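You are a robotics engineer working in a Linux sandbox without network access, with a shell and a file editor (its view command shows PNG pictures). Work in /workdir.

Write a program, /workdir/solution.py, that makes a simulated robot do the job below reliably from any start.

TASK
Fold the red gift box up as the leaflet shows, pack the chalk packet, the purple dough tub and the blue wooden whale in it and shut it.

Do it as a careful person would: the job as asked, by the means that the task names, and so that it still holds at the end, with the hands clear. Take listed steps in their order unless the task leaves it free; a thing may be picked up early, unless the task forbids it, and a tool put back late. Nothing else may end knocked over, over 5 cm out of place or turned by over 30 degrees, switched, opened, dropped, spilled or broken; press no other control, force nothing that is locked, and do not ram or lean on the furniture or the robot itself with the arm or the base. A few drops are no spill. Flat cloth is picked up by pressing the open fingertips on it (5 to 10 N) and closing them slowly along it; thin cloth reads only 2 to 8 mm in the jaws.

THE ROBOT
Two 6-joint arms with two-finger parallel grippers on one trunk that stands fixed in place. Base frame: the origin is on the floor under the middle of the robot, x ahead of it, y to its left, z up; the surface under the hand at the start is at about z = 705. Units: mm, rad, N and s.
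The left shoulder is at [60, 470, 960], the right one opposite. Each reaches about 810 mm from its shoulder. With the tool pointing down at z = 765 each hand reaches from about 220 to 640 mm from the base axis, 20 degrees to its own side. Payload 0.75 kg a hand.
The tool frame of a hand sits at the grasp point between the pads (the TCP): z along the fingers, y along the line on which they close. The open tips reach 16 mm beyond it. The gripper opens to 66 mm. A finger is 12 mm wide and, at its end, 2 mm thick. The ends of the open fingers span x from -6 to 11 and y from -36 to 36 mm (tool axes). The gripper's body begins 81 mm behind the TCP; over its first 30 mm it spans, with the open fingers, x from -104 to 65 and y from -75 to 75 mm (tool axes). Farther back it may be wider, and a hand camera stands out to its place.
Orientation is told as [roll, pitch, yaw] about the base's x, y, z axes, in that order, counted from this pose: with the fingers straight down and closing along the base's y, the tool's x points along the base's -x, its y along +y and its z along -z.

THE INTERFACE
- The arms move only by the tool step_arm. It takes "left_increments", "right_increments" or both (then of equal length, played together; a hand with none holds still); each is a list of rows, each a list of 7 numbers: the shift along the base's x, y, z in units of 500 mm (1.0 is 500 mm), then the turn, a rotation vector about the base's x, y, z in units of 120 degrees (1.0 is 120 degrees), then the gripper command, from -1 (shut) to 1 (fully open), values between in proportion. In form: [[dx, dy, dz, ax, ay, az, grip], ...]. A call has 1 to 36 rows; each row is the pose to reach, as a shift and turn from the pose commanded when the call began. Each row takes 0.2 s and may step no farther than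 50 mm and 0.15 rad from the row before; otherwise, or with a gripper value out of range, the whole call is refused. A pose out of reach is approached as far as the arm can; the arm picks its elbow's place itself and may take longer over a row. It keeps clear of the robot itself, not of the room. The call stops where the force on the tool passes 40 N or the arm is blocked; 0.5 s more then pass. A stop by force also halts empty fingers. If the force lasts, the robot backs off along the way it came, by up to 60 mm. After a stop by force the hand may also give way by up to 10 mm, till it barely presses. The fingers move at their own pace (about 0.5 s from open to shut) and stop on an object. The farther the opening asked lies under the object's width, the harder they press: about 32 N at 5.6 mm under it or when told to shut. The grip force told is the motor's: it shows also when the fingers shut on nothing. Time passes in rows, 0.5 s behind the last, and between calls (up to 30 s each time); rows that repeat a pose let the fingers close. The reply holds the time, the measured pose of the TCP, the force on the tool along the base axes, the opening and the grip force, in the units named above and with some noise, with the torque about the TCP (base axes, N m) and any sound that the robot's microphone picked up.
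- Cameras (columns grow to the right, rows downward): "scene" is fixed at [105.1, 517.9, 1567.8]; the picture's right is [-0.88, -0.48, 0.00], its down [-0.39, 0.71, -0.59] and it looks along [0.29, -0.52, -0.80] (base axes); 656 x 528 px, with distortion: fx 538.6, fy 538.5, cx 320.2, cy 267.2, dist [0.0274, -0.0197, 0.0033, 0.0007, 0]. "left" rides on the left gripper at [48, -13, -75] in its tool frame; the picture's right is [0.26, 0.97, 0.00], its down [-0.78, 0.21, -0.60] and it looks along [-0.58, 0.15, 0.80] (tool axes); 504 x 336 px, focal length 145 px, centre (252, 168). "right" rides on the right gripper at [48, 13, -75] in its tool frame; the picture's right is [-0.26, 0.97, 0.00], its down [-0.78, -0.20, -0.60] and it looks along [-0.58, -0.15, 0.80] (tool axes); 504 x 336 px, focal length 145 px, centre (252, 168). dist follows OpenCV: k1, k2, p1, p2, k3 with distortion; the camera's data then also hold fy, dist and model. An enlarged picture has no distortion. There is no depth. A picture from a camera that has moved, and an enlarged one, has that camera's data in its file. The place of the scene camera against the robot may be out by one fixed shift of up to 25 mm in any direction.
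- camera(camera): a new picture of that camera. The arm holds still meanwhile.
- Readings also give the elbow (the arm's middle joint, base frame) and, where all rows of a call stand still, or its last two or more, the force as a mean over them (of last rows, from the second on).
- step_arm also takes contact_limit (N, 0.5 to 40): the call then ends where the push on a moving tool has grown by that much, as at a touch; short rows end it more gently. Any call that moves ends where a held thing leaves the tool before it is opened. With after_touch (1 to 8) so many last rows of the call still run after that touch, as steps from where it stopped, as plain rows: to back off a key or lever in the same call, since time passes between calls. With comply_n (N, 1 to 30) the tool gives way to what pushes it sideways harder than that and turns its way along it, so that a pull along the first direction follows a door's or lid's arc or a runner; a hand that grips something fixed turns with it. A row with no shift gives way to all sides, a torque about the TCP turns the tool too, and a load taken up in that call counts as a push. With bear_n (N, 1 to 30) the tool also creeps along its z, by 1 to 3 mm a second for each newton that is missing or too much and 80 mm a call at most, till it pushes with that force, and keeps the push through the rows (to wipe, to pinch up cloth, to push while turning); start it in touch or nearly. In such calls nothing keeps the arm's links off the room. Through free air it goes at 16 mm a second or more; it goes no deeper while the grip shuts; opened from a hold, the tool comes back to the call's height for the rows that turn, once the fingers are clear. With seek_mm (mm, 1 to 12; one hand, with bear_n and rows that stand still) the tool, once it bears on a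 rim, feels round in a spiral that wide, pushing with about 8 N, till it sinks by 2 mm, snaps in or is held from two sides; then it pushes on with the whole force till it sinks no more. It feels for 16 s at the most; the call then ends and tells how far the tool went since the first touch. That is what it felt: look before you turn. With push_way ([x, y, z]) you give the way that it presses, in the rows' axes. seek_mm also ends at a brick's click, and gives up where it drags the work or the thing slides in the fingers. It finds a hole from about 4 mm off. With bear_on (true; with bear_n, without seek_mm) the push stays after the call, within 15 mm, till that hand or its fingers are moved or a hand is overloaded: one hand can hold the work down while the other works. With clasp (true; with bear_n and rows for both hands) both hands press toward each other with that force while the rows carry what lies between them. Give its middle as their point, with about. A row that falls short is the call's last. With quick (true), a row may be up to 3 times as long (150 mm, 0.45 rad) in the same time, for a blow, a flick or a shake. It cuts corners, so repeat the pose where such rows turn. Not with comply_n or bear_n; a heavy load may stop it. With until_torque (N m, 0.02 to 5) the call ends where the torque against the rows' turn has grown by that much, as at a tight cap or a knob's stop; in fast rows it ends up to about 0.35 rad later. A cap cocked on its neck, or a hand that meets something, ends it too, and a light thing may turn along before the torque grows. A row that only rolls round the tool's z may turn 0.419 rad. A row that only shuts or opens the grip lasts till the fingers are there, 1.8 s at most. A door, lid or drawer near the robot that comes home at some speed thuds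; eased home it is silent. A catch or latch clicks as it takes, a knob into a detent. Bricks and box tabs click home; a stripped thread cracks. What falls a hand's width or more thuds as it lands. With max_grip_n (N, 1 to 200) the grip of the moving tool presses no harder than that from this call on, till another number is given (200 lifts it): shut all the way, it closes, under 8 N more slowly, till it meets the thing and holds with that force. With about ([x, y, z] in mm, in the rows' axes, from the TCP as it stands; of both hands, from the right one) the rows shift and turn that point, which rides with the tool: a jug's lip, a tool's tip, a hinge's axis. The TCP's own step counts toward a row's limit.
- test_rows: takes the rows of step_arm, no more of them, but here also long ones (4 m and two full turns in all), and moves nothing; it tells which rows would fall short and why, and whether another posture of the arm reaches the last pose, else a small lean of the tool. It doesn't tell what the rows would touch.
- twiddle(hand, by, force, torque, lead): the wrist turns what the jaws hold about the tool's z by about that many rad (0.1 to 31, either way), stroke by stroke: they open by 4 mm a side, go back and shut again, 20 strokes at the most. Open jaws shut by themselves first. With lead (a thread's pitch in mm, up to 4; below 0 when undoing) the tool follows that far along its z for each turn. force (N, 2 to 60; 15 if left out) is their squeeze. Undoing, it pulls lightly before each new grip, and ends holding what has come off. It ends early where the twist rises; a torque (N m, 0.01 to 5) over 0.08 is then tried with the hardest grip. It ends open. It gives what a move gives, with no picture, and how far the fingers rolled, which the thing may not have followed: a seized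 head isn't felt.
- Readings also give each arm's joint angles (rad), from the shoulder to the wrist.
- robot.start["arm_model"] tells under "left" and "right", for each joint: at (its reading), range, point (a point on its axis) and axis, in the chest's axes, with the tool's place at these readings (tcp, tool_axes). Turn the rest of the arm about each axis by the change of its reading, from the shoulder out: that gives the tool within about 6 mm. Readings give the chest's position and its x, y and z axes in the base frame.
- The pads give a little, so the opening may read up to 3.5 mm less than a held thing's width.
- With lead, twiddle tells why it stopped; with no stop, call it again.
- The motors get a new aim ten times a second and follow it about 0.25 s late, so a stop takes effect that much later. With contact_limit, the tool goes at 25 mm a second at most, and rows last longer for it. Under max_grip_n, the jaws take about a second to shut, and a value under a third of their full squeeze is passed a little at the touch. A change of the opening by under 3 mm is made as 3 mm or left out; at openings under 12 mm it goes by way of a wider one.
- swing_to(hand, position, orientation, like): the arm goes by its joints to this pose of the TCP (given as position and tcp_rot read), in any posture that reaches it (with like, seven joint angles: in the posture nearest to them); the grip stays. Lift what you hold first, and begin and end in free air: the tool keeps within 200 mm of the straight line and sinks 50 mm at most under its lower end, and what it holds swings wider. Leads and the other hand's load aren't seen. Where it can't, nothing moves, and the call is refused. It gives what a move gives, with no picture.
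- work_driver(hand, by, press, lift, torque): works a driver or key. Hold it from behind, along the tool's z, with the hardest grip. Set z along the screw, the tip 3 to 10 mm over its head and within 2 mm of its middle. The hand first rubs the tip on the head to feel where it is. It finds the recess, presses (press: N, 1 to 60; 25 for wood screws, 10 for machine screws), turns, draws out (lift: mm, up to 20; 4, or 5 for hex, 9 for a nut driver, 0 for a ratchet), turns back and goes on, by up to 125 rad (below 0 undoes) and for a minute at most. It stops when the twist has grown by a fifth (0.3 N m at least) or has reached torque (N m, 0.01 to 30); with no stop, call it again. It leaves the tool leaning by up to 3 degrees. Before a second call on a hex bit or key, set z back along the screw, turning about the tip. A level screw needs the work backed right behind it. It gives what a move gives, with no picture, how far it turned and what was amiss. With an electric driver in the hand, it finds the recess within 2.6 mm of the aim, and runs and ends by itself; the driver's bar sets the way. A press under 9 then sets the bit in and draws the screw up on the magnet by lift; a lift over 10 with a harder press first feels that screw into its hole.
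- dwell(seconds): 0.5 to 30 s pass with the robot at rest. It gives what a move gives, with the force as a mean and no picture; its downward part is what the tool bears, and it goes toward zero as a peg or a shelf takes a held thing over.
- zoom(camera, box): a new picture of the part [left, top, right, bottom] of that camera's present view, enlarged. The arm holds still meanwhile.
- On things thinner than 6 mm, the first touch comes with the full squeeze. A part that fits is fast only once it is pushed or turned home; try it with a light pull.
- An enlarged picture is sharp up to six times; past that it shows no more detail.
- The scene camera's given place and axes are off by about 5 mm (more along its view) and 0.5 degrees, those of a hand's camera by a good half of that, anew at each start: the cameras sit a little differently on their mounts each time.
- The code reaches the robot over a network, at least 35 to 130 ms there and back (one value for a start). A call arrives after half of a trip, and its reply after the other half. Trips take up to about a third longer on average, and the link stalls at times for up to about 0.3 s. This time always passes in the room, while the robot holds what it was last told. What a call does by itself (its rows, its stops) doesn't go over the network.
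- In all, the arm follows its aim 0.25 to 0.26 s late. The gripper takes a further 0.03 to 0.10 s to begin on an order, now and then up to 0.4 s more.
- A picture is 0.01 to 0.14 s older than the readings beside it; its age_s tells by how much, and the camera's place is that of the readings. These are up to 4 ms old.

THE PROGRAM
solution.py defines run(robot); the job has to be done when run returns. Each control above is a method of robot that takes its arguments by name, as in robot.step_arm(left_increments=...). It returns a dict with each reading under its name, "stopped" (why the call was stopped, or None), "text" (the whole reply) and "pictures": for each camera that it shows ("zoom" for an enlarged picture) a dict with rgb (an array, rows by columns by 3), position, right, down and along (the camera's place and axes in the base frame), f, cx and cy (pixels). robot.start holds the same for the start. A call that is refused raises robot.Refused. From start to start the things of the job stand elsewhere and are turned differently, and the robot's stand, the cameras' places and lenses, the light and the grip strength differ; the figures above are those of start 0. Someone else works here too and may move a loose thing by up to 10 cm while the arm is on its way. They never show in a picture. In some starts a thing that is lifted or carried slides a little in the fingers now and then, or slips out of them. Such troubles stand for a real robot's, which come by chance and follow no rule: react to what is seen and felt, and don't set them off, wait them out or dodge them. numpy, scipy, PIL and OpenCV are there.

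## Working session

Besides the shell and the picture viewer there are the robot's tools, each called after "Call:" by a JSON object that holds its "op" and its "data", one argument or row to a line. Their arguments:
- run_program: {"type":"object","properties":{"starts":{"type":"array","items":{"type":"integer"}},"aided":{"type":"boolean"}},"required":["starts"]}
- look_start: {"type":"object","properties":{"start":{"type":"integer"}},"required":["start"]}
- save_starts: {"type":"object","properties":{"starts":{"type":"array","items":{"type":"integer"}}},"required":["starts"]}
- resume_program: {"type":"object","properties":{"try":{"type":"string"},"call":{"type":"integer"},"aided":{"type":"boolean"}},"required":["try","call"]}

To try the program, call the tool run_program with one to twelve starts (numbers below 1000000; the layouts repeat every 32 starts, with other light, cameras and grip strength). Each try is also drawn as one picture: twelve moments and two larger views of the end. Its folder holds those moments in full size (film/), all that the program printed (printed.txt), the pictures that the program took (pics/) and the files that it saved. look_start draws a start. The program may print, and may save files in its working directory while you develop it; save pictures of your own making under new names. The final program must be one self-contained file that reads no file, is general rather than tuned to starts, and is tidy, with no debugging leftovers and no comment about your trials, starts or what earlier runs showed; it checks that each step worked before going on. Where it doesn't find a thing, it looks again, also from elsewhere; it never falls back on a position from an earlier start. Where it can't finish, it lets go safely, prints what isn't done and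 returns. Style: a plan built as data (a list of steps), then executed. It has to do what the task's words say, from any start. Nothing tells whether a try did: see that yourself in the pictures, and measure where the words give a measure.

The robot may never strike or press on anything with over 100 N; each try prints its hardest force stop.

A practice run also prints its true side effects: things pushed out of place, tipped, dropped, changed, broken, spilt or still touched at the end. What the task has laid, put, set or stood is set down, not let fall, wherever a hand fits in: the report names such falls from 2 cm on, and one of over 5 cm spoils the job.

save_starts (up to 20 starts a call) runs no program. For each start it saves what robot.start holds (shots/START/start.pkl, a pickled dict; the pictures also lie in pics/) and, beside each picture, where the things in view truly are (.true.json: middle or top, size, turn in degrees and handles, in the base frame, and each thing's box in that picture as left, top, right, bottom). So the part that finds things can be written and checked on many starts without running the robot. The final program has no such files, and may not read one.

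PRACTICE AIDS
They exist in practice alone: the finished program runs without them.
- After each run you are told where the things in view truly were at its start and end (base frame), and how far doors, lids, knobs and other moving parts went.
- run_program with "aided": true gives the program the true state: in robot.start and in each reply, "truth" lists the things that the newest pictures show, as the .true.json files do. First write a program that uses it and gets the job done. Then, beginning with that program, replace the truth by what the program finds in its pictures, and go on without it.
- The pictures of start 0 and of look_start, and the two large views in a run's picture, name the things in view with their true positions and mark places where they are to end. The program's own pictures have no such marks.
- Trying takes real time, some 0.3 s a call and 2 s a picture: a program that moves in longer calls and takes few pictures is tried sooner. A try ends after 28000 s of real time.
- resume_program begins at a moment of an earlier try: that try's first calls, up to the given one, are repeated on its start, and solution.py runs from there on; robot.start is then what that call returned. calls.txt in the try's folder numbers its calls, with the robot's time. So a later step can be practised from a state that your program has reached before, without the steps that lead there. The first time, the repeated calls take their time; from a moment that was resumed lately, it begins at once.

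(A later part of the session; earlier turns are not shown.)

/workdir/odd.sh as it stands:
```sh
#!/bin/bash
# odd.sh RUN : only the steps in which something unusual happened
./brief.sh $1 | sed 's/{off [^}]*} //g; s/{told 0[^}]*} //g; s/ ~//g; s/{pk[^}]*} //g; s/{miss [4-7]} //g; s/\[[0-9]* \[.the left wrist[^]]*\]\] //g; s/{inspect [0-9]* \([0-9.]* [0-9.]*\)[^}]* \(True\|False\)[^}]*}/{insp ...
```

Call:
{"op": "run_program", "data": {
  "starts": [124,96,97,100,103,105],
  "aided": true
}}

```text
start 124: the program ran to its end; ended at 2179 s after 1013 calls; force stops 1, the hardest at 41 N; side effects: none; picture: runs/150_start124/film.png
truly, at the start (base frame, mm): red gift box middle [316.0, 407.0, 706.0], turned -150.0 degrees; chalk packet middle [425.0, -68.0, 720.0], turned -87.0 degrees; red gift box inside top [316.0, 406.0, 708.0], turned -150.0 degrees; purple dough tub middle [338.0, -74.0, 725.0], turned -92.0 degrees; blue wooden whale middle [256.0, -56.0, 720.0], turned -100.0 degrees; tray of presents middle [339.0, -64.0, 712.0], turned -92.0 degrees; gift box leaflet middle [645.0, 420.0, 838.0], turned -83.0 degrees; red gift box right lid wing middle [324.0, 179.0, 706.0], turned to 0.0 degrees (shut 90.0, open 0.0); red gift box left back ear middle [468.0, 377.0, 706.0], turned to 0.0 degrees (shut 90.0, open 0.0); red gift box back wall middle [366.0, 318.0, 706.0], turned to -0.0 degrees (shut 90.0, open 0.0); red gift box left side middle [417.0, 465.0, 706.0], turned to 0.0 degrees (shut 90.0, open 0.0); red gift box left lid wing middle [508.0, 284.0, 706.0], turned to 0.0 degrees (shut 90.0, open 0.0); red gift box lid flap middle [460.0, 154.0, 706.0], turned to 0.0 degrees (shut 90.0, open 0.0); blue cylinder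 block middle [558.0, -43.0, 724.0], turned -73.0 degrees; red gift box lid middle [414.0, 234.0, 706.0], turned to 0.0 degrees (shut 90.0, open 0.0); blue stacking ring middle [535.0, 80.0, 714.0], turned -90.0 degrees
truly, at the end (base frame, mm): red gift box middle [381.0, 221.0, 706.0], turned -22.0 degrees; chalk packet middle [351.0, 238.0, 718.0], turned -113.0 degrees; red gift box inside top [382.0, 223.0, 708.0], turned -22.0 degrees; sponge middle [485.0, -535.0, 721.0]; red gift box left back ear middle [350.0, 313.0, 731.0], turned to 89.5 degrees (shut 90.0, open 0.0); dial middle [485.0, -710.0, 753.0], turned to 0.0 degrees (shut 0.0, open 355.0); red gift box back wall middle [410.0, 293.0, 732.0], turned to 87.9 degrees (shut 90.0, open 0.0); glockenspiel mallet middle [462.0, -320.0, 713.0], turned -90.0 degrees; kitchen timer middle [485.0, -710.0, 722.0], turned -100.0 degrees; red gift box left lid wing middle [303.0, 257.0, 735.0], turned to 94.2 degrees (shut 90.0, open 0.0); red gift box left side middle [296.0, 255.0, 732.0], turned to 91.0 degrees (shut 90.0, open 0.0); red gift box lid middle [383.0, 227.0, 754.0], turned to 94.8 degrees (shut 90.0, open 0.0); gift box leaflet middle [645.0, 420.0, 838.0], turned -83.0 degrees; red gift box right back ear middle [467.0, 266.0, 732.0], turned to 89.5 degrees (shut 90.0, open 0.0); toy glockenspiel middle [550.0, -320.0, 718.0], turned -90.0 degrees; red gift box wall top middle [353.0, 153.0, 757.0], turned to 91.6 degrees (shut 90.0, open 0.0)
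truly, parts that move: red gift box right lid wing turns from 90 (shut) to 0 (open) degrees: 0 at the start, 0 to 158.5 on the way, 94.4 at the end; red gift box left back ear turns from 90 (shut) to 0 (open) degrees: 0 at the start, -27.9 to 154 on the way, 89.5 at the end; red gift box back wall turns from 90 (shut) to 0 (open) degrees: -0 at the start, -0.6 to 90.5 on the way, 87.9 at the end; red gift box left side turns from 90 (shut) to 0 (open) degrees: 0 at the start, 0 to 146.8 on the way, 91 at the end; red gift box left lid wing turns from 90 (shut) to 0 (open) degrees: 0 at the start, 0 to 157.9 on the way, 94.2 at the end; red gift box lid flap turns from 90 (shut) to 0 (open) degrees: 0 at the start, 0 to 127 on the way, 85 at the end; red gift box lid turns from 90 (shut) to 0 (open) degrees: 0 at the start, -0.3 to 94.8 on the way, 94.8 at the end; red gift box left front ear turns from 90 (shut) to 0 (open) degrees: -0 at the start, -27.9 to 132.9 on the way, 89.6 at the end

start 96: the program ran to its end; ended at 2355 s after 1009 calls; force stops 0; side effects: none; picture: runs/150_start96/film.png
truly, at the start (base frame, mm): red gift box middle [416.0, 193.0, 706.0], turned 176.0 degrees; chalk packet middle [476.0, -270.0, 720.0], turned -85.0 degrees; red gift box inside top [416.0, 192.0, 708.0], turned 176.0 degrees; purple dough tub middle [390.0, -280.0, 725.0], turned -90.0 degrees; blue wooden whale middle [307.0, -265.0, 720.0], turned -98.0 degrees; red gift box back wall middle [409.0, 91.0, 706.0], turned to -0.0 degrees (shut 90.0, open 0.0); red gift box lid middle [403.0, -6.0, 706.0], turned to 0.0 degrees (shut 90.0, open 0.0); red gift box right back ear middle [293.0, 99.0, 706.0], turned to 0.0 degrees (shut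 90.0, open 0.0); red gift box left back ear middle [526.0, 84.0, 706.0], turned to 0.0 degrees (shut 90.0, open 0.0); tray of presents middle [390.0, -270.0, 712.0], turned -90.0 degrees; red gift box right lid wing middle [296.0, -2.0, 706.0], turned to 0.0 degrees (shut 90.0, open 0.0); red gift box left lid wing middle [509.0, -16.0, 706.0], turned to 0.0 degrees (shut 90.0, open 0.0); red gift box right side middle [299.0, 201.0, 706.0], turned to 0.0 degrees (shut 90.0, open 0.0); red gift box left side middle [533.0, 185.0, 706.0], turned to 0.0 degrees (shut 90.0, open 0.0); red gift box lid flap middle [397.0, -98.0, 706.0], turned to 0.0 degrees (shut 90.0, open 0.0); red gift box front wall middle [423.0, 295.0, 706.0], turned to -0.0 degrees (shut 90.0, open 0.0)
truly, at the end (base frame, mm): red gift box middle [376.0, 160.0, 706.0], turned -21.0 degrees; chalk packet middle [346.0, 167.0, 718.0], turned -111.0 degrees; red gift box inside top [377.0, 162.0, 708.0], turned -21.0 degrees; glockenspiel mallet middle [512.0, -520.0, 713.0], turned -90.0 degrees; red gift box left back ear middle [343.0, 250.0, 731.0], turned to 91.7 degrees (shut 90.0, open 0.0); tray of presents middle [390.0, -270.0, 712.0], turned -90.0 degrees; toy glockenspiel middle [600.0, -520.0, 718.0], turned -90.0 degrees; red gift box back wall middle [404.0, 232.0, 732.0], turned to 87.8 degrees (shut 90.0, open 0.0); sponge middle [535.0, -735.0, 721.0]; red gift box left lid wing middle [298.0, 194.0, 735.0], turned to 96.8 degrees (shut 90.0, open 0.0); red gift box left side middle [291.0, 192.0, 732.0], turned to 91.1 degrees (shut 90.0, open 0.0); green hexagon block middle [608.0, -349.0, 724.0], turned -39.0 degrees; red gift box lid middle [378.0, 166.0, 755.0], turned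 to 94.3 degrees (shut 90.0, open 0.0); red gift box right back ear middle [461.0, 206.0, 732.0], turned to 90.2 degrees (shut 90.0, open 0.0)
truly, parts that move: red gift box back wall turns from 90 (shut) to 0 (open) degrees: -0 at the start, -0.8 to 90.7 on the way, 87.8 at the end; red gift box lid turns from 90 (shut) to 0 (open) degrees: 0 at the start, -0.3 to 94.3 on the way, 94.3 at the end; red gift box right back ear turns from 90 (shut) to 0 (open) degrees: 0 at the start, -27.9 to 165.8 on the way, 90.2 at the end; red gift box left back ear turns from 90 (shut) to 0 (open) degrees: 0 at the start, -20.1 to 162.9 on the way, 91.7 at the end; red gift box right lid wing turns from 90 (shut) to 0 (open) degrees: 0 at the start, 0 to 153.6 on the way, 91.7 at the end; red gift box left lid wing turns from 90 (shut) to 0 (open) degrees: 0 at the start, 0 to 162 on the way, 96.8 at the end; red gift box right side turns from 90 (shut) to 0 (open) degrees: 0 at the start, 0 to 146.2 on the way, 89.7 at the end; red gift box left side turns from 90 (shut) to 0 (open) degrees: 0 at the start, 0 to 143.3 on the way, 91.1 at the end

start 97: the program ran to its end; ended at 2290 s after 1008 calls; force stops 3, the hardest at 43 N; side effects: none; picture: runs/150_start97/film.png
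truly, at the start (base frame, mm): red gift box middle [394.0, 283.0, 706.0], turned 177.0 degrees; chalk packet middle [470.0, -182.0, 720.0], turned -91.0 degrees; red gift box inside top [394.0, 281.0, 708.0], turned 177.0 degrees; purple dough tub middle [384.0, -182.0, 725.0], turned -96.0 degrees; blue wooden whale middle [303.0, -158.0, 720.0], turned -104.0 degrees; red gift box back wall middle [389.0, 181.0, 706.0], turned to -0.0 degrees (shut 90.0, open 0.0); tray of presents middle [385.0, -172.0, 712.0], turned -96.0 degrees; red gift box right back ear middle [272.0, 187.0, 706.0], turned to 0.0 degrees (shut 90.0, open 0.0); red gift box lid middle [384.0, 84.0, 706.0], turned to 0.0 degrees (shut 90.0, open 0.0); red gift box lid flap middle [379.0, -8.0, 706.0], turned to 0.0 degrees (shut 90.0, open 0.0); red gift box right side middle [277.0, 289.0, 706.0], turned to 0.0 degrees (shut 90.0, open 0.0); red gift box left back ear middle [505.0, 175.0, 706.0], turned to 0.0 degrees (shut 90.0, open 0.0); red gift box right lid wing middle [277.0, 86.0, 706.0], turned to 0.0 degrees (shut 90.0, open 0.0); red gift box left side middle [511.0, 277.0, 706.0], turned to 0.0 degrees (shut 90.0, open 0.0); red gift box left lid wing middle [490.0, 75.0, 706.0], turned to 0.0 degrees (shut 90.0, open 0.0); red gift box front wall middle [399.0, 385.0, 706.0], turned to -0.0 degrees (shut 90.0, open 0.0)
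truly, at the end (base frame, mm): red gift box middle [369.0, 135.0, 706.0], turned -36.0 degrees; chalk packet middle [341.0, 151.0, 718.0], turned -126.0 degrees; red gift box inside top [370.0, 136.0, 708.0], turned -36.0 degrees; glockenspiel mallet middle [512.0, -420.0, 713.0], turned -90.0 degrees; sponge middle [535.0, -635.0, 721.0]; red gift box left back ear middle [361.0, 231.0, 732.0], turned to 89.5 degrees (shut 90.0, open 0.0); toy glockenspiel middle [600.0, -420.0, 718.0], turned -90.0 degrees; red gift box left lid wing middle [303.0, 188.0, 735.0], turned to 96.1 degrees (shut 90.0, open 0.0); red gift box back wall middle [414.0, 198.0, 732.0], turned to 87.7 degrees (shut 90.0, open 0.0); red gift box left side middle [295.0, 188.0, 732.0], turned to 90.3 degrees (shut 90.0, open 0.0)
truly, parts that move: red gift box back wall turns from 90 (shut) to 0 (open) degrees: -0 at the start, -0.2 to 90.5 on the way, 87.7 at the end; red gift box right back ear turns from 90 (shut) to 0 (open) degrees: 0 at the start, -46.9 to 151 on the way, 90.2 at the end; red gift box lid turns from 90 (shut) to 0 (open) degrees: 0 at the start, -0.3 to 94.9 on the way, 94.9 at the end; red gift box lid flap turns from 90 (shut) to 0 (open) degrees: 0 at the start, 0 to 126.6 on the way, 84.8 at the end; red gift box right side turns from 90 (shut) to 0 (open) degrees: 0 at the start, 0 to 152.8 on the way, 90.7 at the end; red gift box left back ear turns from 90 (shut) to 0 (open) degrees: 0 at the start, -28 to 159.6 on the way, 89.5 at the end; red gift box right lid wing turns from 90 (shut) to 0 (open) degrees: 0 at the start, 0 to 160.2 on the way, 95.7 at the end; red gift box left side turns from 90 (shut) to 0 (open) degrees: 0 at the start, 0 to 148.2 on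 the way, 90.3 at the end

start 100: the program ran to its end; ended at 2420 s after 1046 calls; force stops 0; side effects: none; picture: runs/150_start100/film.png
truly, at the start (base frame, mm): red gift box middle [451.0, 311.0, 706.0], turned -17.0 degrees; chalk packet middle [596.0, -128.0, 720.0], turned -86.0 degrees; red gift box inside top [451.0, 313.0, 708.0], turned -17.0 degrees; purple dough tub middle [510.0, -137.0, 725.0], turned -91.0 degrees; blue wooden whale middle [427.0, -120.0, 720.0], turned -99.0 degrees; tray of presents middle [510.0, -127.0, 712.0], turned -91.0 degrees; red gift box wall top middle [412.0, 186.0, 706.0], turned to -0.0 degrees (shut 90.0, open 0.0); red gift box inner wall middle [404.0, 159.0, 706.0], turned to -0.0 degrees (shut 90.0, open 0.0); red gift box front wall middle [421.0, 214.0, 706.0], turned to -0.0 degrees (shut 90.0, open 0.0); red gift box left front ear middle [309.0, 248.0, 706.0], turned to -0.0 degrees (shut 90.0, open 0.0); red gift box left side middle [339.0, 346.0, 706.0], turned to -0.0 degrees (shut 90.0, open 0.0); red gift box right front ear middle [532.0, 179.0, 706.0], turned to -0.0 degrees (shut 90.0, open 0.0); red gift box right side middle [563.0, 277.0, 706.0], turned to 0.0 degrees (shut 90.0, open 0.0); red gift box back wall middle [481.0, 409.0, 706.0], turned to -0.0 degrees (shut 90.0, open 0.0); red gift box left back ear middle [370.0, 443.0, 706.0], turned to 0.0 degrees (shut 90.0, open 0.0); middle birch drawer middle [481.0, -178.0, 591.0], slid to 0.0 (shut 0.0, open 304.0)
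truly, at the end (base frame, mm): red gift box middle [464.0, 165.0, 706.0], turned -14.0 degrees; chalk packet middle [432.0, 172.0, 718.0], turned -105.0 degrees; red gift box inside top [464.0, 166.0, 708.0], turned -14.0 degrees; purple dough tub middle [514.0, 193.0, 723.0], turned 15.0 degrees; blue wooden whale middle [493.0, 136.0, 718.0], turned -16.0 degrees; red gift box left back ear middle [420.0, 251.0, 731.0], turned to 89.6 degrees (shut 90.0, open 0.0); glockenspiel mallet middle [612.0, -370.0, 713.0], turned -90.0 degrees; red gift box back wall middle [482.0, 240.0, 732.0], turned to 87.6 degrees (shut 90.0, open 0.0); sponge middle [635.0, -585.0, 721.0]; red gift box left lid wing middle [382.0, 189.0, 737.0], turned to 96.8 degrees (shut 90.0, open 0.0); red gift box left side middle [375.0, 186.0, 732.0], turned to 91.2 degrees (shut 90.0, open 0.0)
truly, parts that move: red gift box wall top turns from 90 (shut) to 0 (open) degrees: -0 at the start, -0.3 to 110.1 on the way, 92.8 at the end; red gift box inner wall turns from 90 (shut) to 0 (open) degrees: -0 at the start, -0.1 to 107.1 on the way, 86.4 at the end; red gift box front wall turns from 90 (shut) to 0 (open) degrees: -0 at the start, -0.4 to 90.5 on the way, 89.5 at the end; red gift box left front ear turns from 90 (shut) to 0 (open) degrees: -0 at the start, -56.2 to 133.5 on the way, 89.6 at the end; red gift box left side turns from 90 (shut) to 0 (open) degrees: -0 at the start, -0 to 155.5 on the way, 91.2 at the end; red gift box right front ear turns from 90 (shut) to 0 (open) degrees: -0 at the start, -25.3 to 132.7 on the way, 89.6 at the end; red gift box right side turns from 90 (shut) to 0 (open) degrees: 0 at the start, 0 to 145.3 on the way, 89.5 at the end; red gift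 box back wall turns from 90 (shut) to 0 (open) degrees: -0 at the start, -0.9 to 90.5 on the way, 87.6 at the end

start 103: the program ran to its end; ended at 1155 s after 537 calls; force stops 0; side effects: none; picture: runs/150_start103/film.png
truly, at the start (base frame, mm): red gift box middle [395.0, 219.0, 706.0], turned 160.0 degrees; chalk packet middle [467.0, -232.0, 720.0], turned -94.0 degrees; red gift box inside top [395.0, 217.0, 708.0], turned 160.0 degrees; purple dough tub middle [381.0, -228.0, 725.0], turned -99.0 degrees; blue wooden whale middle [301.0, -200.0, 720.0], turned -107.0 degrees; tray of presents middle [383.0, -218.0, 712.0], turned -99.0 degrees; red gift box back wall middle [361.0, 122.0, 706.0], turned to -0.0 degrees (shut 90.0, open 0.0); red gift box right back ear middle [251.0, 162.0, 706.0], turned to 0.0 degrees (shut 90.0, open 0.0); red gift box right side middle [285.0, 258.0, 706.0], turned to 0.0 degrees (shut 90.0, open 0.0); red gift box lid middle [328.0, 31.0, 706.0], turned to 0.0 degrees (shut 90.0, open 0.0); red gift box right lid wing middle [227.0, 64.0, 706.0], turned to 0.0 degrees (shut 90.0, open 0.0); blue cylinder block middle [608.0, -193.0, 724.0], turned -73.0 degrees; red gift box left back ear middle [471.0, 83.0, 706.0], turned to 0.0 degrees (shut 90.0, open 0.0); red gift box lid flap middle [297.0, -56.0, 706.0], turned to 0.0 degrees (shut 90.0, open 0.0); green hexagon block middle [608.0, -299.0, 724.0], turned -39.0 degrees; yellow triangle block middle [635.0, -243.0, 724.0], turned -56.0 degrees
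truly, at the end (base frame, mm): red gift box middle [325.0, 474.0, 706.0], turned -177.0 degrees; chalk packet middle [467.0, -232.0, 720.0], turned -94.0 degrees; red gift box inside top [325.0, 473.0, 708.0], turned -177.0 degrees; purple dough tub middle [381.0, -228.0, 725.0], turned -99.0 degrees; blue wooden whale middle [301.0, -200.0, 720.0], turned -107.0 degrees; red gift box inner wall middle [320.0, 561.0, 766.0], turned to 42.0 degrees (shut 90.0, open 0.0); red gift box wall top middle [319.0, 583.0, 749.0], turned to 55.2 degrees (shut 90.0, open 0.0); red gift box left front ear middle [395.0, 552.0, 741.0], turned to 88.7 degrees (shut 90.0, open 0.0); red gift box right front ear middle [251.0, 545.0, 739.0], turned to 88.8 degrees (shut 90.0, open 0.0); red gift box front wall middle [320.0, 567.0, 726.0], turned to 50.2 degrees (shut 90.0, open 0.0); red gift box left side middle [425.0, 479.0, 730.0], turned to 68.6 degrees (shut 90.0, open 0.0); red gift box right side middle [226.0, 470.0, 731.0], turned to 74.2 degrees (shut 90.0, open 0.0); red gift box left back ear middle [404.0, 395.0, 740.0], turned to 69.4 degrees (shut 90.0, open 0.0); red gift box right back ear middle [257.0, 391.0, 739.0], turned to 76.8 degrees (shut 90.0, open 0.0); red gift box back wall middle [329.0, 372.0, 707.0], turned to 0.1 degrees (shut 90.0, open 0.0); glockenspiel mallet middle [512.0, -470.0, 713.0], turned -90.0 degrees
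truly, parts that move: red gift box back wall turns from 90 (shut) to 0 (open) degrees: -0 at the start, -0.2 to 0.4 on the way, 0.1 at the end; red gift box right back ear turns from 90 (shut) to 0 (open) degrees: 0 at the start, -48.7 to 143.4 on the way, 76.8 at the end; red gift box right side turns from 90 (shut) to 0 (open) degrees: 0 at the start, 0 to 153 on the way, 74.2 at the end; red gift box lid turns from 90 (shut) to 0 (open) degrees: 0 at the start, -0.3 to 0.8 on the way, 0.6 at the end; red gift box right lid wing turns from 90 (shut) to 0 (open) degrees: 0 at the start, 0 to 0.1 on the way, 0.1 at the end; red gift box left back ear turns from 90 (shut) to 0 (open) degrees: 0 at the start, -13.6 to 131.4 on the way, 69.4 at the end; red gift box lid flap turns from 90 (shut) to 0 (open) degrees: 0 at the start, 0 to 0 on the way, 0 at the end; red gift box left side turns from 90 (shut) to 0 (open) degrees: 0 at the start, 0 to 141.2 on the way, 68.6 at the end

start 105: the program ran to its end; ended at 2231 s after 1036 calls; force stops 1, the hardest at 40 N; side effects: none; picture: runs/150_start105/film.png
truly, at the start (base frame, mm): red gift box middle [371.0, 198.0, 706.0], turned 179.0 degrees; chalk packet middle [476.0, -278.0, 720.0], turned -85.0 degrees; red gift box inside top [371.0, 196.0, 708.0], turned 179.0 degrees; purple dough tub middle [390.0, -288.0, 725.0], turned -90.0 degrees; blue wooden whale middle [307.0, -273.0, 720.0], turned -98.0 degrees; red gift box back wall middle [369.0, 96.0, 706.0], turned to -0.0 degrees (shut 90.0, open 0.0); red gift box right back ear middle [252.0, 98.0, 706.0], turned to 0.0 degrees (shut 90.0, open 0.0); red gift box right side middle [254.0, 200.0, 706.0], turned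 to 0.0 degrees (shut 90.0, open 0.0); tray of presents middle [390.0, -278.0, 712.0], turned -90.0 degrees; red gift box lid middle [368.0, -1.0, 706.0], turned to 0.0 degrees (shut 90.0, open 0.0); red gift box lid flap middle [366.0, -94.0, 706.0], turned to 0.0 degrees (shut 90.0, open 0.0); red gift box right lid wing middle [261.0, -3.0, 706.0], turned to 0.0 degrees (shut 90.0, open 0.0); red gift box left back ear middle [486.0, 94.0, 706.0], turned to 0.0 degrees (shut 90.0, open 0.0); red gift box left side middle [488.0, 196.0, 706.0], turned to 0.0 degrees (shut 90.0, open 0.0); red gift box front wall middle [373.0, 300.0, 706.0], turned to -0.0 degrees (shut 90.0, open 0.0); red gift box right front ear middle [256.0, 302.0, 706.0], turned to -0.0 degrees (shut 90.0, open 0.0)
truly, at the end (base frame, mm): red gift box middle [429.0, 135.0, 706.0], turned 10.0 degrees; chalk packet middle [398.0, 131.0, 718.0], turned -80.0 degrees; red gift box inside top [429.0, 137.0, 708.0], turned 10.0 degrees; glockenspiel mallet middle [512.0, -520.0, 713.0], turned -90.0 degrees; tray of presents middle [390.0, -278.0, 712.0], turned -90.0 degrees; toy glockenspiel middle [600.0, -520.0, 718.0], turned -90.0 degrees; sponge middle [535.0, -735.0, 721.0]; red gift box back wall middle [416.0, 212.0, 732.0], turned to 87.9 degrees (shut 90.0, open 0.0); red gift box left back ear middle [354.0, 197.0, 732.0], turned to 89.5 degrees (shut 90.0, open 0.0); green hexagon block middle [608.0, -349.0, 724.0], turned -39.0 degrees; red gift box right back ear middle [478.0, 218.0, 732.0], turned to 89.5 degrees (shut 90.0, open 0.0)
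truly, parts that move: red gift box back wall turns from 90 (shut) to 0 (open) degrees: -0 at the start, -0.7 to 90.5 on the way, 87.9 at the end; red gift box right back ear turns from 90 (shut) to 0 (open) degrees: 0 at the start, -49 to 151.5 on the way, 89.5 at the end; red gift box right side turns from 90 (shut) to 0 (open) degrees: 0 at the start, 0 to 153.2 on the way, 89.7 at the end; red gift box lid turns from 90 (shut) to 0 (open) degrees: 0 at the start, -0.2 to 94.7 on the way, 94.7 at the end; red gift box lid flap turns from 90 (shut) to 0 (open) degrees: 0 at the start, 0 to 124.1 on the way, 85.1 at the end; red gift box right lid wing turns from 90 (shut) to 0 (open) degrees: 0 at the start, 0 to 157.2 on the way, 93.7 at the end; red gift box left back ear turns from 90 (shut) to 0 (open) degrees: 0 at the start, -26.4 to 145 on the way, 89.5 at the end; red gift box left side turns from 90 (shut) to 0 (open) degrees: 0 at the start, 0 to 145.8 on the way, 89.7 at the end
```

```bash
cd /workdir; ./odd.sh 150
```

```text
#### 150_start100
20@912 ptbww: |e1.4 f right lean -18 roll 0 f- {MISHAP 924 the blue wooden whale is not where it was g65.5,65.8} . |e1.4 f right lean -18 roll 0 f . |e1.4 f left lean 0 roll 0 f .
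1045 end {bw=88 fw=90 iw=86 lbe=90 lfe=90 llw=97 ls=91 l=94 lf=86 rfe=90 wt=93 @464,165,706 y-14 t0}
#### 150_start103
8@430 fw: |e1.3 24/24 |e1.2 REJS0.01 TILT REJS0.06 TILT REJS0.00 TILT REJS0.07 TILT {MISHAP 476 the box is not to be seen g65.8,66.0} REJS0.00 TILT REJS0.04 TILT REJS0.00 TILT REJS0.07 TILT {MISHAP 488 the box is not to be seen g65.8,66.0} REJS0.00 TILT REJS0.06 TILT REJS0.00 TILT REJS0.07 TILT {MIS
#### 150_start105
11@501 rtfwo: |e1.8 [524 row 14 40 N] {told 2 0.85 fw=52 iw=42 lbe=72 lfe=85 ls=87 rbe=80 rfe=88 rs=91 wt=72 @420,186,707 y177 t0} fw=53/?,wt=62/72,iw=68/42 |e1.8 fw=89/90,wt=80/70,iw=95/105 |e1.9 [579 ['heard: click, click']] . |e1.9 wt=85/93,iw=95/86
1035 end {bw=88 fw=90 iw=86 lbe=90 lfe=90 llw=96 ls=90 l=95 lf=85 rfe=90 wt=94 @429,135,706 y10 t0}
#### 150_start124
0@61 ls: >315,394,-150 . >332,401,195 . |e0.4 25/26 21/26 >332,379,195 . |e0.5 78/82 >359,428,193 . |e1.1 89/88
7@374 wt: |e2.8 wt=16/16 |e2.8 wt=53/25 REJS0.65 |e2.8 REJl0.64 wt=45/25 wt=83/26 |e2.8 REJl0.56 wt=90/26 wt=84/24 |e2.9 REJl0.64 wt=93/24 wt=15/14 |e2.9 [460 row 15 41 N] wt=44/52,iw=52/42 |e3.0 wt=43/51,iw=52/44 |e0.8 wt=47/59,iw=52/40
1012 end {bw=88 fw=89 iw=88 lbe=90 lfe=90 llw=94 ls=91 l=95 lf=85 rfe=90 wt=92 @381,221,706 y-22 t0}
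#### 150_start96
1008 end {bw=88 fw=90 iw=87 lbe=92 lfe=90 llw=97 ls=91 l=94 lf=86 rbe=90 wt=92 @376,160,706 y-21 t0}
#### 150_start97
0@70 ls: |e1.1 [78 row 29 40 N] 23/25 20/25 |e1.1 36/40 . |e1.0 84/87 |e1.1 89/88
7@313 wt: |e2.7 wt=32/31 |e2.7 [339 row 6 43 N] wt=37/36 |e2.6 wt=52/51 |e0.8 wt=59/62
11@472 rtfwo: >357,278,174 wt=51/58,iw=39/32 |e1.4 [512 row 16 40 N] fw=89/?,wt=80/78 |e1.3 [534 ['heard: click, click']] . |e1.3 wt=85/90,iw=95/89
1007 end {bw=88 fw=90 iw=87 lbe=90 lfe=90 llw=96 ls=90 l=95 lf=85 rfe=90 wt=92 @369,135,706 y-36 t0}
```

```bash
cd /workdir; wc -l src/*.py; cat src/i_skills.py
```

```text
   112 src/a_base.py
   319 src/b_arm.py
   139 src/c_box.py
   249 src/d_see.py
   105 src/e_room.py
    81 src/f_fold.py
    65 src/g_eyes.py
   125 src/h_place.py
   392 src/i_skills.py
   147 src/j_pack.py
    79 src/k_shut.py
   310 src/l_job.py
    25 src/m_plan.py
    16 src/y_run.py
  2164 total
# ---------------------------------------------------------------- the steps of folding

class Step:
    """A step of the plan. It has several variants; for each, tracks gives the poses of the hands that it needs."""

    variants, tries, moving = (1, -1), 4, ()

    def tracks(self, job, variant):
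        return {job.left: self.poses(job.box, variant)}

    def eases(self, job, places, which):
        """How easy each variant would be with the box at these places."""
        return np.array([places.ease(self.tracks(job, variant), which, self.moving) for variant in self.variants])

    def will_do(self, job):
        """Whether the work can go on although the last try has not quite got there."""
        return False


class Bend(Step):
    """A step that is done once a panel is seen to stay at its goal."""

    def __init__(self, panel, goal, slack=10):
        self.panel, self.goal, self.slack = panel, goal, slack
        self.name = f'fold the {panel}'

    def bend(self, box):
        return box.bends[self.panel]

    def done(self, job):
        return self.bend(job.box) >= self.goal

    def will_do(self, job):
        return self.bend(job.box) >= self.goal - self.slack


def plant(hand, pose, grip, aside=np.zeros(3)):
    """Set the fingertips down on the card."""
    if hand.fly(raised(shifted(pose, aside), 68), raised(pose, 8), within=1.2):
        raise Failed('the hand met something on its way down')
    hand.play([raised(pose, h) for h in (5, 3, 1.5, 0.5, 0, 0, 0, 0)], [0, 0, 0, 0, 0, 5, 11, 14], max_grip_n=grip)


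def bear(hand, poses, force, **options):
    """Run through the poses while pressing the card to the table."""
    force = min(force, hand.most_push)
    stopped = hand.play(poses, force - 3, bear_n=force, push_way=[0, 0, -1], **options)
    if stopped and force > PIN:
        hand.most_push = force - 2      # with this arm's friction, so hard a push trips the force stop
    return stopped


def let_spring_back(job, section):
    """Ease the jaws open round a flap and lift them off it."""
    hand = job.left
    e, h, roll = section.inner_tip(hand)
    gaps = np.linspace(hand.gap, OPEN, 2 + int((OPEN - hand.gap) / 9))
    rolls = np.linspace(roll, max(roll - 15, 15), len(gaps))
    hand.play([jaws(section.pose(e, h + 3, *at), told) for *at, told in
               zip([roll, roll, *rolls, rolls[-1]], [gaps[0], gaps[0], *gaps, OPEN], [hand.goal[2]] * 3 + [*gaps])])
    if e < -14:
        hand.move(raised(hand.goal, 65))
        return
    # The card may cling to a fingertip that is near the crease. Rolling the hand back pries it off.
    for roll in (3, -15, -25):
        hand.move(section.pose(e, h + 5, min(roll + 20, rolls[-1]), OPEN), section.pose(e - 1, h + 7 - roll * 1.1, roll, OPEN))
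        hand.move(raised(hand.goal, 70))
        if fit_box(job.box, hand.view(), [6, 6, 2, 0.3, 0.3, 2], job.doubts)[2] > 0.35:
            return


class Crease(Bend):
    """One finger pins the card beside a crease while the other lifts the flap, a little farther with each stroke."""

    tries = 9

    def __init__(self, panel, goal, flap, most, inmost, slack=10, hold=30):
        super().__init__(panel, goal, slack)
        self.flap, self.most, self.inmost, self.hold = flap, most, inmost, hold
        self.grips, self.extra_strokes = cycle((9, 10.5, 8)), 0

    def done(self, job):
        return super().done(job) or self.extra_strokes >= 2 and self.will_do(job)

    def course(self, box):
        return self.flap.course(max(0.0, self.bend(box)) + (self.panel == 'front wall'), self.most, self.inmost)

    def poses(self, box, flip):
        section, (anchor, course) = box.section(self.panel, flip), self.course(box)
        gap = self.flap.jaw_gap(*course[0], anchor)
        closing = np.linspace(OPEN, gap, 3 + int(max(0, OPEN - gap) / 8))
        poses = [jaws(section.pose(anchor, CARD, SQUARE, max(gap, told)), told) for told in closing]
        for bend, roll in course[:1] * 2 + course + course[-1:] * 2:
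            gap = max(CARD, self.flap.jaw_gap(bend, roll, anchor))
            poses.append(jaws(section.pose(anchor, CARD, roll, gap), max(0, gap - 8)))
        return poses

    def tracks(self, job, flip):
        """The coming stroke, and the last one."""
        return {job.left: self.poses(job.box, flip)[::4] + self.poses(job.box.bent({self.panel: self.goal - 15}), flip)[-1:]}

    def lift_by_edge(self, hand, section, anchor, course):
        """A low flap hangs on the pad by friction alone. Too light a grip drops it, and too hard a one drags the pinning finger."""
        rolls, gaps = [roll for _, roll in course], [self.flap.jaw_gap(*at, anchor) for at in course]
        pose = section.pose(anchor, CARD, rolls[0], OPEN)
        plant(hand, pose, next(self.grips), 14 * section.out)
        bear(hand, [pose] * 3, PIN)
        e, _, roll = section.inner_tip(hand)
        trim = rolls[0] - roll
        closing = np.arange(OPEN, gaps[0] + min(0, anchor - e) - 13, -3.3)
        bear(hand, [jaws(section.pose(anchor, CARD, rolls[0] + trim, max(gaps[0] + anchor - e, told)), told)
                    for told in (OPEN, *closing, closing[-1])], PIN)
        if hand.squeeze > 2:
            rows = [(2, rolls[0], gaps[0]), (4, rolls[0], gaps[0]), *zip(np.linspace(5, 8, len(course)), rolls, gaps)]
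            bear(hand, [jaws(section.pose(anchor - pull, CARD, roll, gap), gap - 10)
                        for pull, roll, gap in np.add(rows + rows[-1:], (0, trim, hand.gap - gaps[0]))], PIN)

    def perform(self, job, flip):
        hand = job.left
        job.look_before(hand, self.poses(job.box, flip)[0])
        section, (anchor, course) = job.box.section(self.panel, flip), self.course(job.box)
        first, peak = course[0][0], course[-1][0]
        self.extra_strokes += self.will_do(job)
        if peak - course[-1][1] < SLIDES and first < 30:
            self.lift_by_edge(hand, section, anchor, course)
        else:
            poses, grip = self.poses(job.box, flip), 11 if peak > 120 else 8
            plant(hand, poses[0], grip, 14 * section.out)
            bear(hand, poses, 1.9 * grip)
        if peak >= self.most:
            job.session.call('dwell', seconds=self.hold)
        job.expect({self.panel: max(first, set_after(peak))}, 15)
        let_spring_back(job, section)
        for name in (name for name, panel in PANELS.items() if panel[0] == self.panel):
            if name.endswith('ear') and peak > 135:     # on a side that far over, the floor splays the ears
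                job.expect({name: -12}, 15)
            else:
                job.expect({name: job.box.bends[name]}, 8)


class RaiseTop(Bend):
    """The outer finger slides under the inner wall, pinches the narrow wall top by its far crease, and rolls it up.

    The first strokes only start the crease. The last ones go on past square, and hold it there."""

    tries, FIRST, LAST, ANCHOR = 8, 3, 1, -18
    # How far that fingertip has come in since the pinch, and its height over the pinning one.
    ARC = np.array([(0, -2.2), (0.7, -1.9), (1.2, -0.7), (2, 0.6), (3, 1.9), (4.3, 3.1), (5.8, 4), (7.3, 4.5), (9, 4.6)])

    def __init__(self, panel, goal):
        super().__init__(panel, goal)
        self.strokes = 0

    def bend(self, box):
        """A picture hardly tells this bend from the next one, so the two are taken together."""
        return box.bends['wall top'] + box.bends['inner wall']

    def done(self, job):
        return self.strokes >= self.FIRST + self.LAST and super().done(job)

    def rolling(self, section, gap):
        tips = between_rows(self.ARC, 2) * (-1, 1) + (gap, 0)
        rows = [(self.ANCHOR - 4, min(24, heading(tip)), np.linalg.norm(tip)) for tip in tips]
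        if self.strokes >= self.FIRST:
            rows += [*np.linspace(rows[-1], (-8, FULL_ROLL, 4), 12)[1:]]
        return [jaws(section.pose(e, CARD, roll, gap), 0) for e, roll, gap in rows]

    def poses(self, box, flip):
        section = box.section('wall top', flip)
        under = zip([SQUARE, SQUARE, 0, 4, 8, 10, 10, 8, 5, 2, -2, -5], [OPEN, OPEN, *np.linspace(62, 29, 10)])
        rolling = self.rolling(section, 25)
        return [section.pose(self.ANCHOR, CARD, *at) for at in under] + [rolling[0], rolling[-1]]

    def perform(self, job, flip):
        hand = job.left
        job.look_before(hand, self.poses(job.box, flip)[0])
        section, (*under, pinch, _) = job.box.section('wall top', flip), self.poses(job.box, flip)
        edge = 7 * cosd(job.box.bends['wall top']) + 50.5 * cosd(self.bend(job.box))
        plant(hand, under[0], 12, np.clip(edge - 25, -8, 18) * section.out)
        if not bear(hand, under + [jaws(pinch, told) for told in (25, 21, 17, 13, 0, 0, 0)], PIN) and hand.gap > 13:
            poses = self.rolling(section, hand.gap)
            bear(hand, poses[:1] * 2 + poses[:4], 26, max_grip_n=14)
            if not bear(hand, poses[4:] + poses[-1:] * 2, 26, max_grip_n=25):
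                self.strokes += 1
                if self.strokes > self.FIRST:
                    job.session.call('dwell', seconds=30)
        job.expect({'wall top': 48}, 15)
        let_spring_back(job, section)
        job.lock({'inner wall': job.box.bends['inner wall']})


class SweepEar(Bend):
    """Turn an ear inward, round a finger that stands in the corner."""

    grip, push, hold, back_to, rest = 12, 19, 0.5, 7, 72

    def poses(self, box, flip):
        return ear_poses(box, self.panel, flip)

    def stroke(self, hand, poses):
        return hand.path([poses[0], poses[0], *poses, (None, None, poses[-1][2] - 4), (None,)], swivel=0.08)

    def perform(self, job, flip):
        hand, side = job.left, PANELS[self.panel][0]
        job.look_before(hand, self.poses(job.box, flip)[0])
        poses = self.poses(job.box, flip)
        plant(hand, poses[0], self.grip)
        bear(hand, self.stroke(hand, poses), self.push)
        job.session.call('dwell', seconds=self.hold)
        off = hand.pose()[0] - poses[-1][0] + 4 * Z
        hand.move((poses[-1][0] + off,), (None,), *[shifted(pose, off) for pose in poses[:self.back_to - 1:-1]], swivel=0.12)
        hand.move(raised(hand.goal, 70))
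        job.expect({self.panel: self.rest}, 20)
        job.expect({side: job.box.bends[side]}, 7)


class TuckEar(SweepEar):
    """Draw a back ear on past square, so that the back wall will rise behind it."""

    grip, push, hold, back_to, rest = 30, 16, 30, 2, 92

    def poses(self, box, flip):
        return tuck_poses(box, self.panel, flip)

    def stroke(self, hand, poses):
        return poses[:1] * 2 + poses + poses[-1:] * 2


def front_bends(wall, top, inner, rest):
    """The bends of the front wall and the two panels on it, and of the sides and ears that it takes in."""
    return ({name: rest for name in PANELS if name.endswith(('side', 'front ear'))}
            | {'front wall': wall, 'wall top': top, 'inner wall': inner})


def inner_wall_point(wall, over, far):
    """(e, h) from the front crease of a point on the outside of the inner wall, which is bent over against the front wall."""
    return (np.array([0, CARD / 2]) + 51 * toward(wall)[:2] + 7 * toward(wall + min(85, 0.62 * over))[:2]
            + far * toward(wall + over)[:2] + CARD / 2 * toward(wall + over - 90)[:2])


class RollIn(Step):
    """While one hand pins the lid, the other pushes the front wall up to the ears and folds its inner wall down over them.

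    Then it draws the two tabs into the floor, and presses them home from above."""

    name, tries = 'roll the front wall over the ears and click it home', 8
    # The flip, how far back the lid is pinned, and the lean of the hand that does so.
    variants = [(flip, *pin) for flip in (1, -1) for pin in ((170, 10), (210, 30), (255, 50))]
    # How much of the push the outer finger gives, its tip's height, the roll and the gap.
    RAISE = [(1, 36, 0, OPEN), (1, 40, -18, OPEN), (1, 42, -35, OPEN)]
    FOLD = [(1, 42, -35, 42), (0.8, 41, -22, 38), (0.5, 40, -8, 35), (0.25, 36, 3, 32), (0.1, 30, 8, 28), (0, 24, 8, 24)]
    # The inner fingertip's height, the roll and the gap. The finger rises, which helps the tabs over the floor.
    SQUEEZE = [(22, 6, 22), (26, 3, 16), (28, 1, 12)]
    STATES = [front_bends(*bends) for bends in ((89.5, 85, 95, 89.5), (86, 80, 62, 89), (55, 52, 68, 83), (51, 48, 42, 82))]

    def __init__(self):
        self.doubled, self.presses = False, 0

    def poses(self, box, flip, beyond=9.0):
        """Down behind the wall and up against it, and then through the fold, with a push aimed so far beyond it.

        If the wall is doubled already, the jaws just go down round it."""
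        section, wall = box.section('front wall', flip), box.bends['front wall']
        outside, top = 51 * cosd(wall) + 9, 51 * sind(wall)
        push, fold = ([(1 - share * beyond, *rest) for share, *rest in rows] for rows in (self.RAISE, self.FOLD))
        parts = (([(16, 85, 0, OPEN), (16, 45, 0, OPEN), (16, 20, 0, OPEN)], fold[-1:]) if wall > 75
                 else ([(outside - 3, 90, 8, OPEN), (outside, top - 8, 8, OPEN), *push], fold))
        return [[section.pose(*row, 1) for row in rows] for rows in parts]

    def tracks(self, job, variant):
        flip, far, lean = variant
        back = heading(job.box.axes[:, 1])
        axes = tool(back + 180, back, lean)
        push, fold = self.poses(job.box, flip)
        return {job.left: push[1:] + fold,
                job.right: [(job.box.at(0, far, CARD) - TIP * axes[:, 2], axes, OPEN)]}

    def done(self, job):
        return job.session.clicks >= 2 and self.presses > 0

    def will_do(self, job):
        return self.doubled and job.box.bends['front wall'] > 82

    def draw_home(self, hand, section):
        """Squeeze the two walls together and slide slowly down them, which draws the tabs into the floor."""
        for h, roll, gap in self.SQUEEZE:
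            hand.move(jaws(section.pose(2 - gap, h, roll, gap), gap - 12), (None,), step=2, max_grip_n=22)
        for h, push in ((24, 10), (17, 18), (10, 18), (3, 18)):
            poses = hand.path([jaws(section.pose(-8.5, h, 0, 10), 0)], step=0.25)
            if hand.session.clicks >= 2 or hand.play(poses, push):
                break

    def roll(self, job, variant):
        hand, flip, sprung = job.left, variant[0], job.box.bends['front wall'] <= 75
        if sprung:
            job.session.clicks, (pin,) = 0, self.tracks(job, variant)[job.right]
            job.approach(job.right, raised(pin, 70))
            plant(job.right, pin, 8)
            bear(job.right, [pin] * 3, 14)
        job.look_before(hand, job.box.section('front wall', flip).pose(-30, 20, 0, OPEN))
        section, (push, _) = job.box.section('front wall', flip), self.poses(job.box, flip)
        hand.fly(raised(push[0], 10), push[0], within=1.5)
        stopped = hand.move(*push[1:], (None,), step=3, swivel=0.06, max_grip_n=16)
        short = np.clip(section.outer_tip(hand)[0] - 1, 0, 12) if sprung else 0
        stopped = stopped or hand.move(*self.poses(job.box, flip, 9 + short)[1], (None,), step=3, swivel=0.05)
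        if sprung:
            job.right.move(raised(job.right.goal, 60), step=10)
        if not stopped and hand.gap < 42 and section.outer_tip(hand)[1] < 47:
            self.draw_home(hand, section)
        self.doubled, self.presses = hand.gap < 10.5, 0
        hand.move(jaws(raised(hand.goal, 3), OPEN), (None,), (None,), (None,), max_grip_n=200)
        hand.move(raised(hand.goal, 80), step=10)
        job.park(job.right)

    def pressing(self, job):
        """Both fingertips on the top of the doubled wall."""
        poses = [Section(job.box.section('front wall').point(-6, 57), job.box.axes[:, 0], Z, flip).pose(0, 0, 0, OPEN, 0)
                 for flip in (1, -1)]
        pose = max(poses, key=lambda pose: ease_of(job.left, job.room, *stacked([pose])))
        return shifted(pose, -2.5 * pose[1][:, 0])

    def press(self, job):
        hand = job.left
        job.look_before(hand, raised(self.pressing(job), -40))
        pose = self.pressing(job)
        plant(hand, pose, 8)
        bear(hand, [pose] * 10, 30)
        hand.move(raised(pose, 60), step=10)
        self.presses += 1

    def perform(self, job, variant):
        self.press(job) if self.doubled and self.presses < 2 else self.roll(job, variant)
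        if job.session.clicks >= 2:
            self.doubled = True
            job.lock(self.STATES[0])
        else:
            self.doubled &= job.tell_apart(job.overview(60, np.array([0, 180]), 400), self.STATES, 7)[0] is self.STATES[0]
            job.lock({'inner wall': job.box.bends['inner wall']})


def lid_point(wall, lid, far):
    """(e, h) from the back crease of a point on the outside of the lid, this far from its own crease."""
    return (np.array([0, CARD / 2]) + 51 * toward(wall)[:2] + far * toward(wall + lid)[:2]
            + CARD / 2 * toward(wall + lid - 90)[:2])


class RaiseLid(Bend):
    """One hand tips the box by its front wall, so that the other can get under the lid and stand it up."""

    variants = [(holder, flip, lean, slide) for holder, leans, slides in (('left', (0,), (0, 60, 120)), ('right', (-35, 0, 35), (0,)))
                for flip in (1, -1) for lean in leans for slide in slides]
    # The box's tilt, the share of its slide toward the lifting hand, and that hand's e and h.
    COURSE = np.array([(20, 0, 215, 68), (20, 0, 160, 68), (8, 0, 158, 70), (-4, 0, *lid_point(23, 12, 118)),
                       (-6, 0.15, *lid_point(35, 19, 118)), (-6, 0.45, *lid_point(50, 28, 118)),
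                       (-6, 0.75, *lid_point(63, 37, 118)), (-6, 1, *lid_point(76, 45, 118))])

    def hold(self, box, variant, tilt, share):
        _, flip, lean, slide = variant
        front = box.section('front wall', flip)
        pose = leaned(front.pose(-3.4, 14, 0, 0, 0), front.point(-3.4, 14), turn(front.out, lean))
        return shifted(leaned(pose, front.point(1.5, 0), turn(box.axes[:, 0], tilt)), -front.out * share * slide)

    def tracks(self, job, variant):
        holder, lifter = (job.left, job.right)[::1 if variant[0] == 'left' else -1]
        back = job.box.section('back wall')
        axes = tool(heading(back.out) + 180, heading(back.out), 62)
        rows = between_rows(self.COURSE, 6)
        return {holder: [self.hold(job.box, variant, 0, 0)] + [self.hold(job.box, variant, *row[:2]) for row in rows],
                lifter: [(back.point(e + share * variant[3], h) - TIP * axes[:, 2], axes, 40)
                         for _, share, e, h in [(0, 0, 228, 68), *rows]]}

    def perform(self, job, variant):
        holder, lifter = self.tracks(job, variant)
        job.park(lifter)
        job.look_before(holder, self.hold(job.box, variant, 0, 0))
        holding, lifting = self.tracks(job, variant).values()
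        job.take_wall(holder, holding[0], 25)
        back = job.box.axes[:, 1]
        job.approach(lifter, raised(shifted(lifting[0], 10 * back), 50))
        lifter.fly(lifting[0], within=3)
        holder.play([self.hold(job.box, variant, tilt, 0) for tilt in (*np.linspace(0, 20, 8), 20)])
        if not play_together({holder: holding[1:] + holding[-1:], lifter: lifting[1:] + lifting[-1:]}):
            job.session.call('dwell', seconds=30)
            lifter.play(lifting[:18:-2])
        lifter.move(shifted(lifter.goal, 80 * back))
        holder.move(self.hold(job.box, variant, 0, 1))
        job.leave_wall(holder)
        job.box = job.box.placed(*job.box.at(0, variant[3])[:2], job.box.yaw)
        job.expect({'back wall': 45}, 15)
        job.expect({'lid': 13}, 5)
        job.park(job.right)
```

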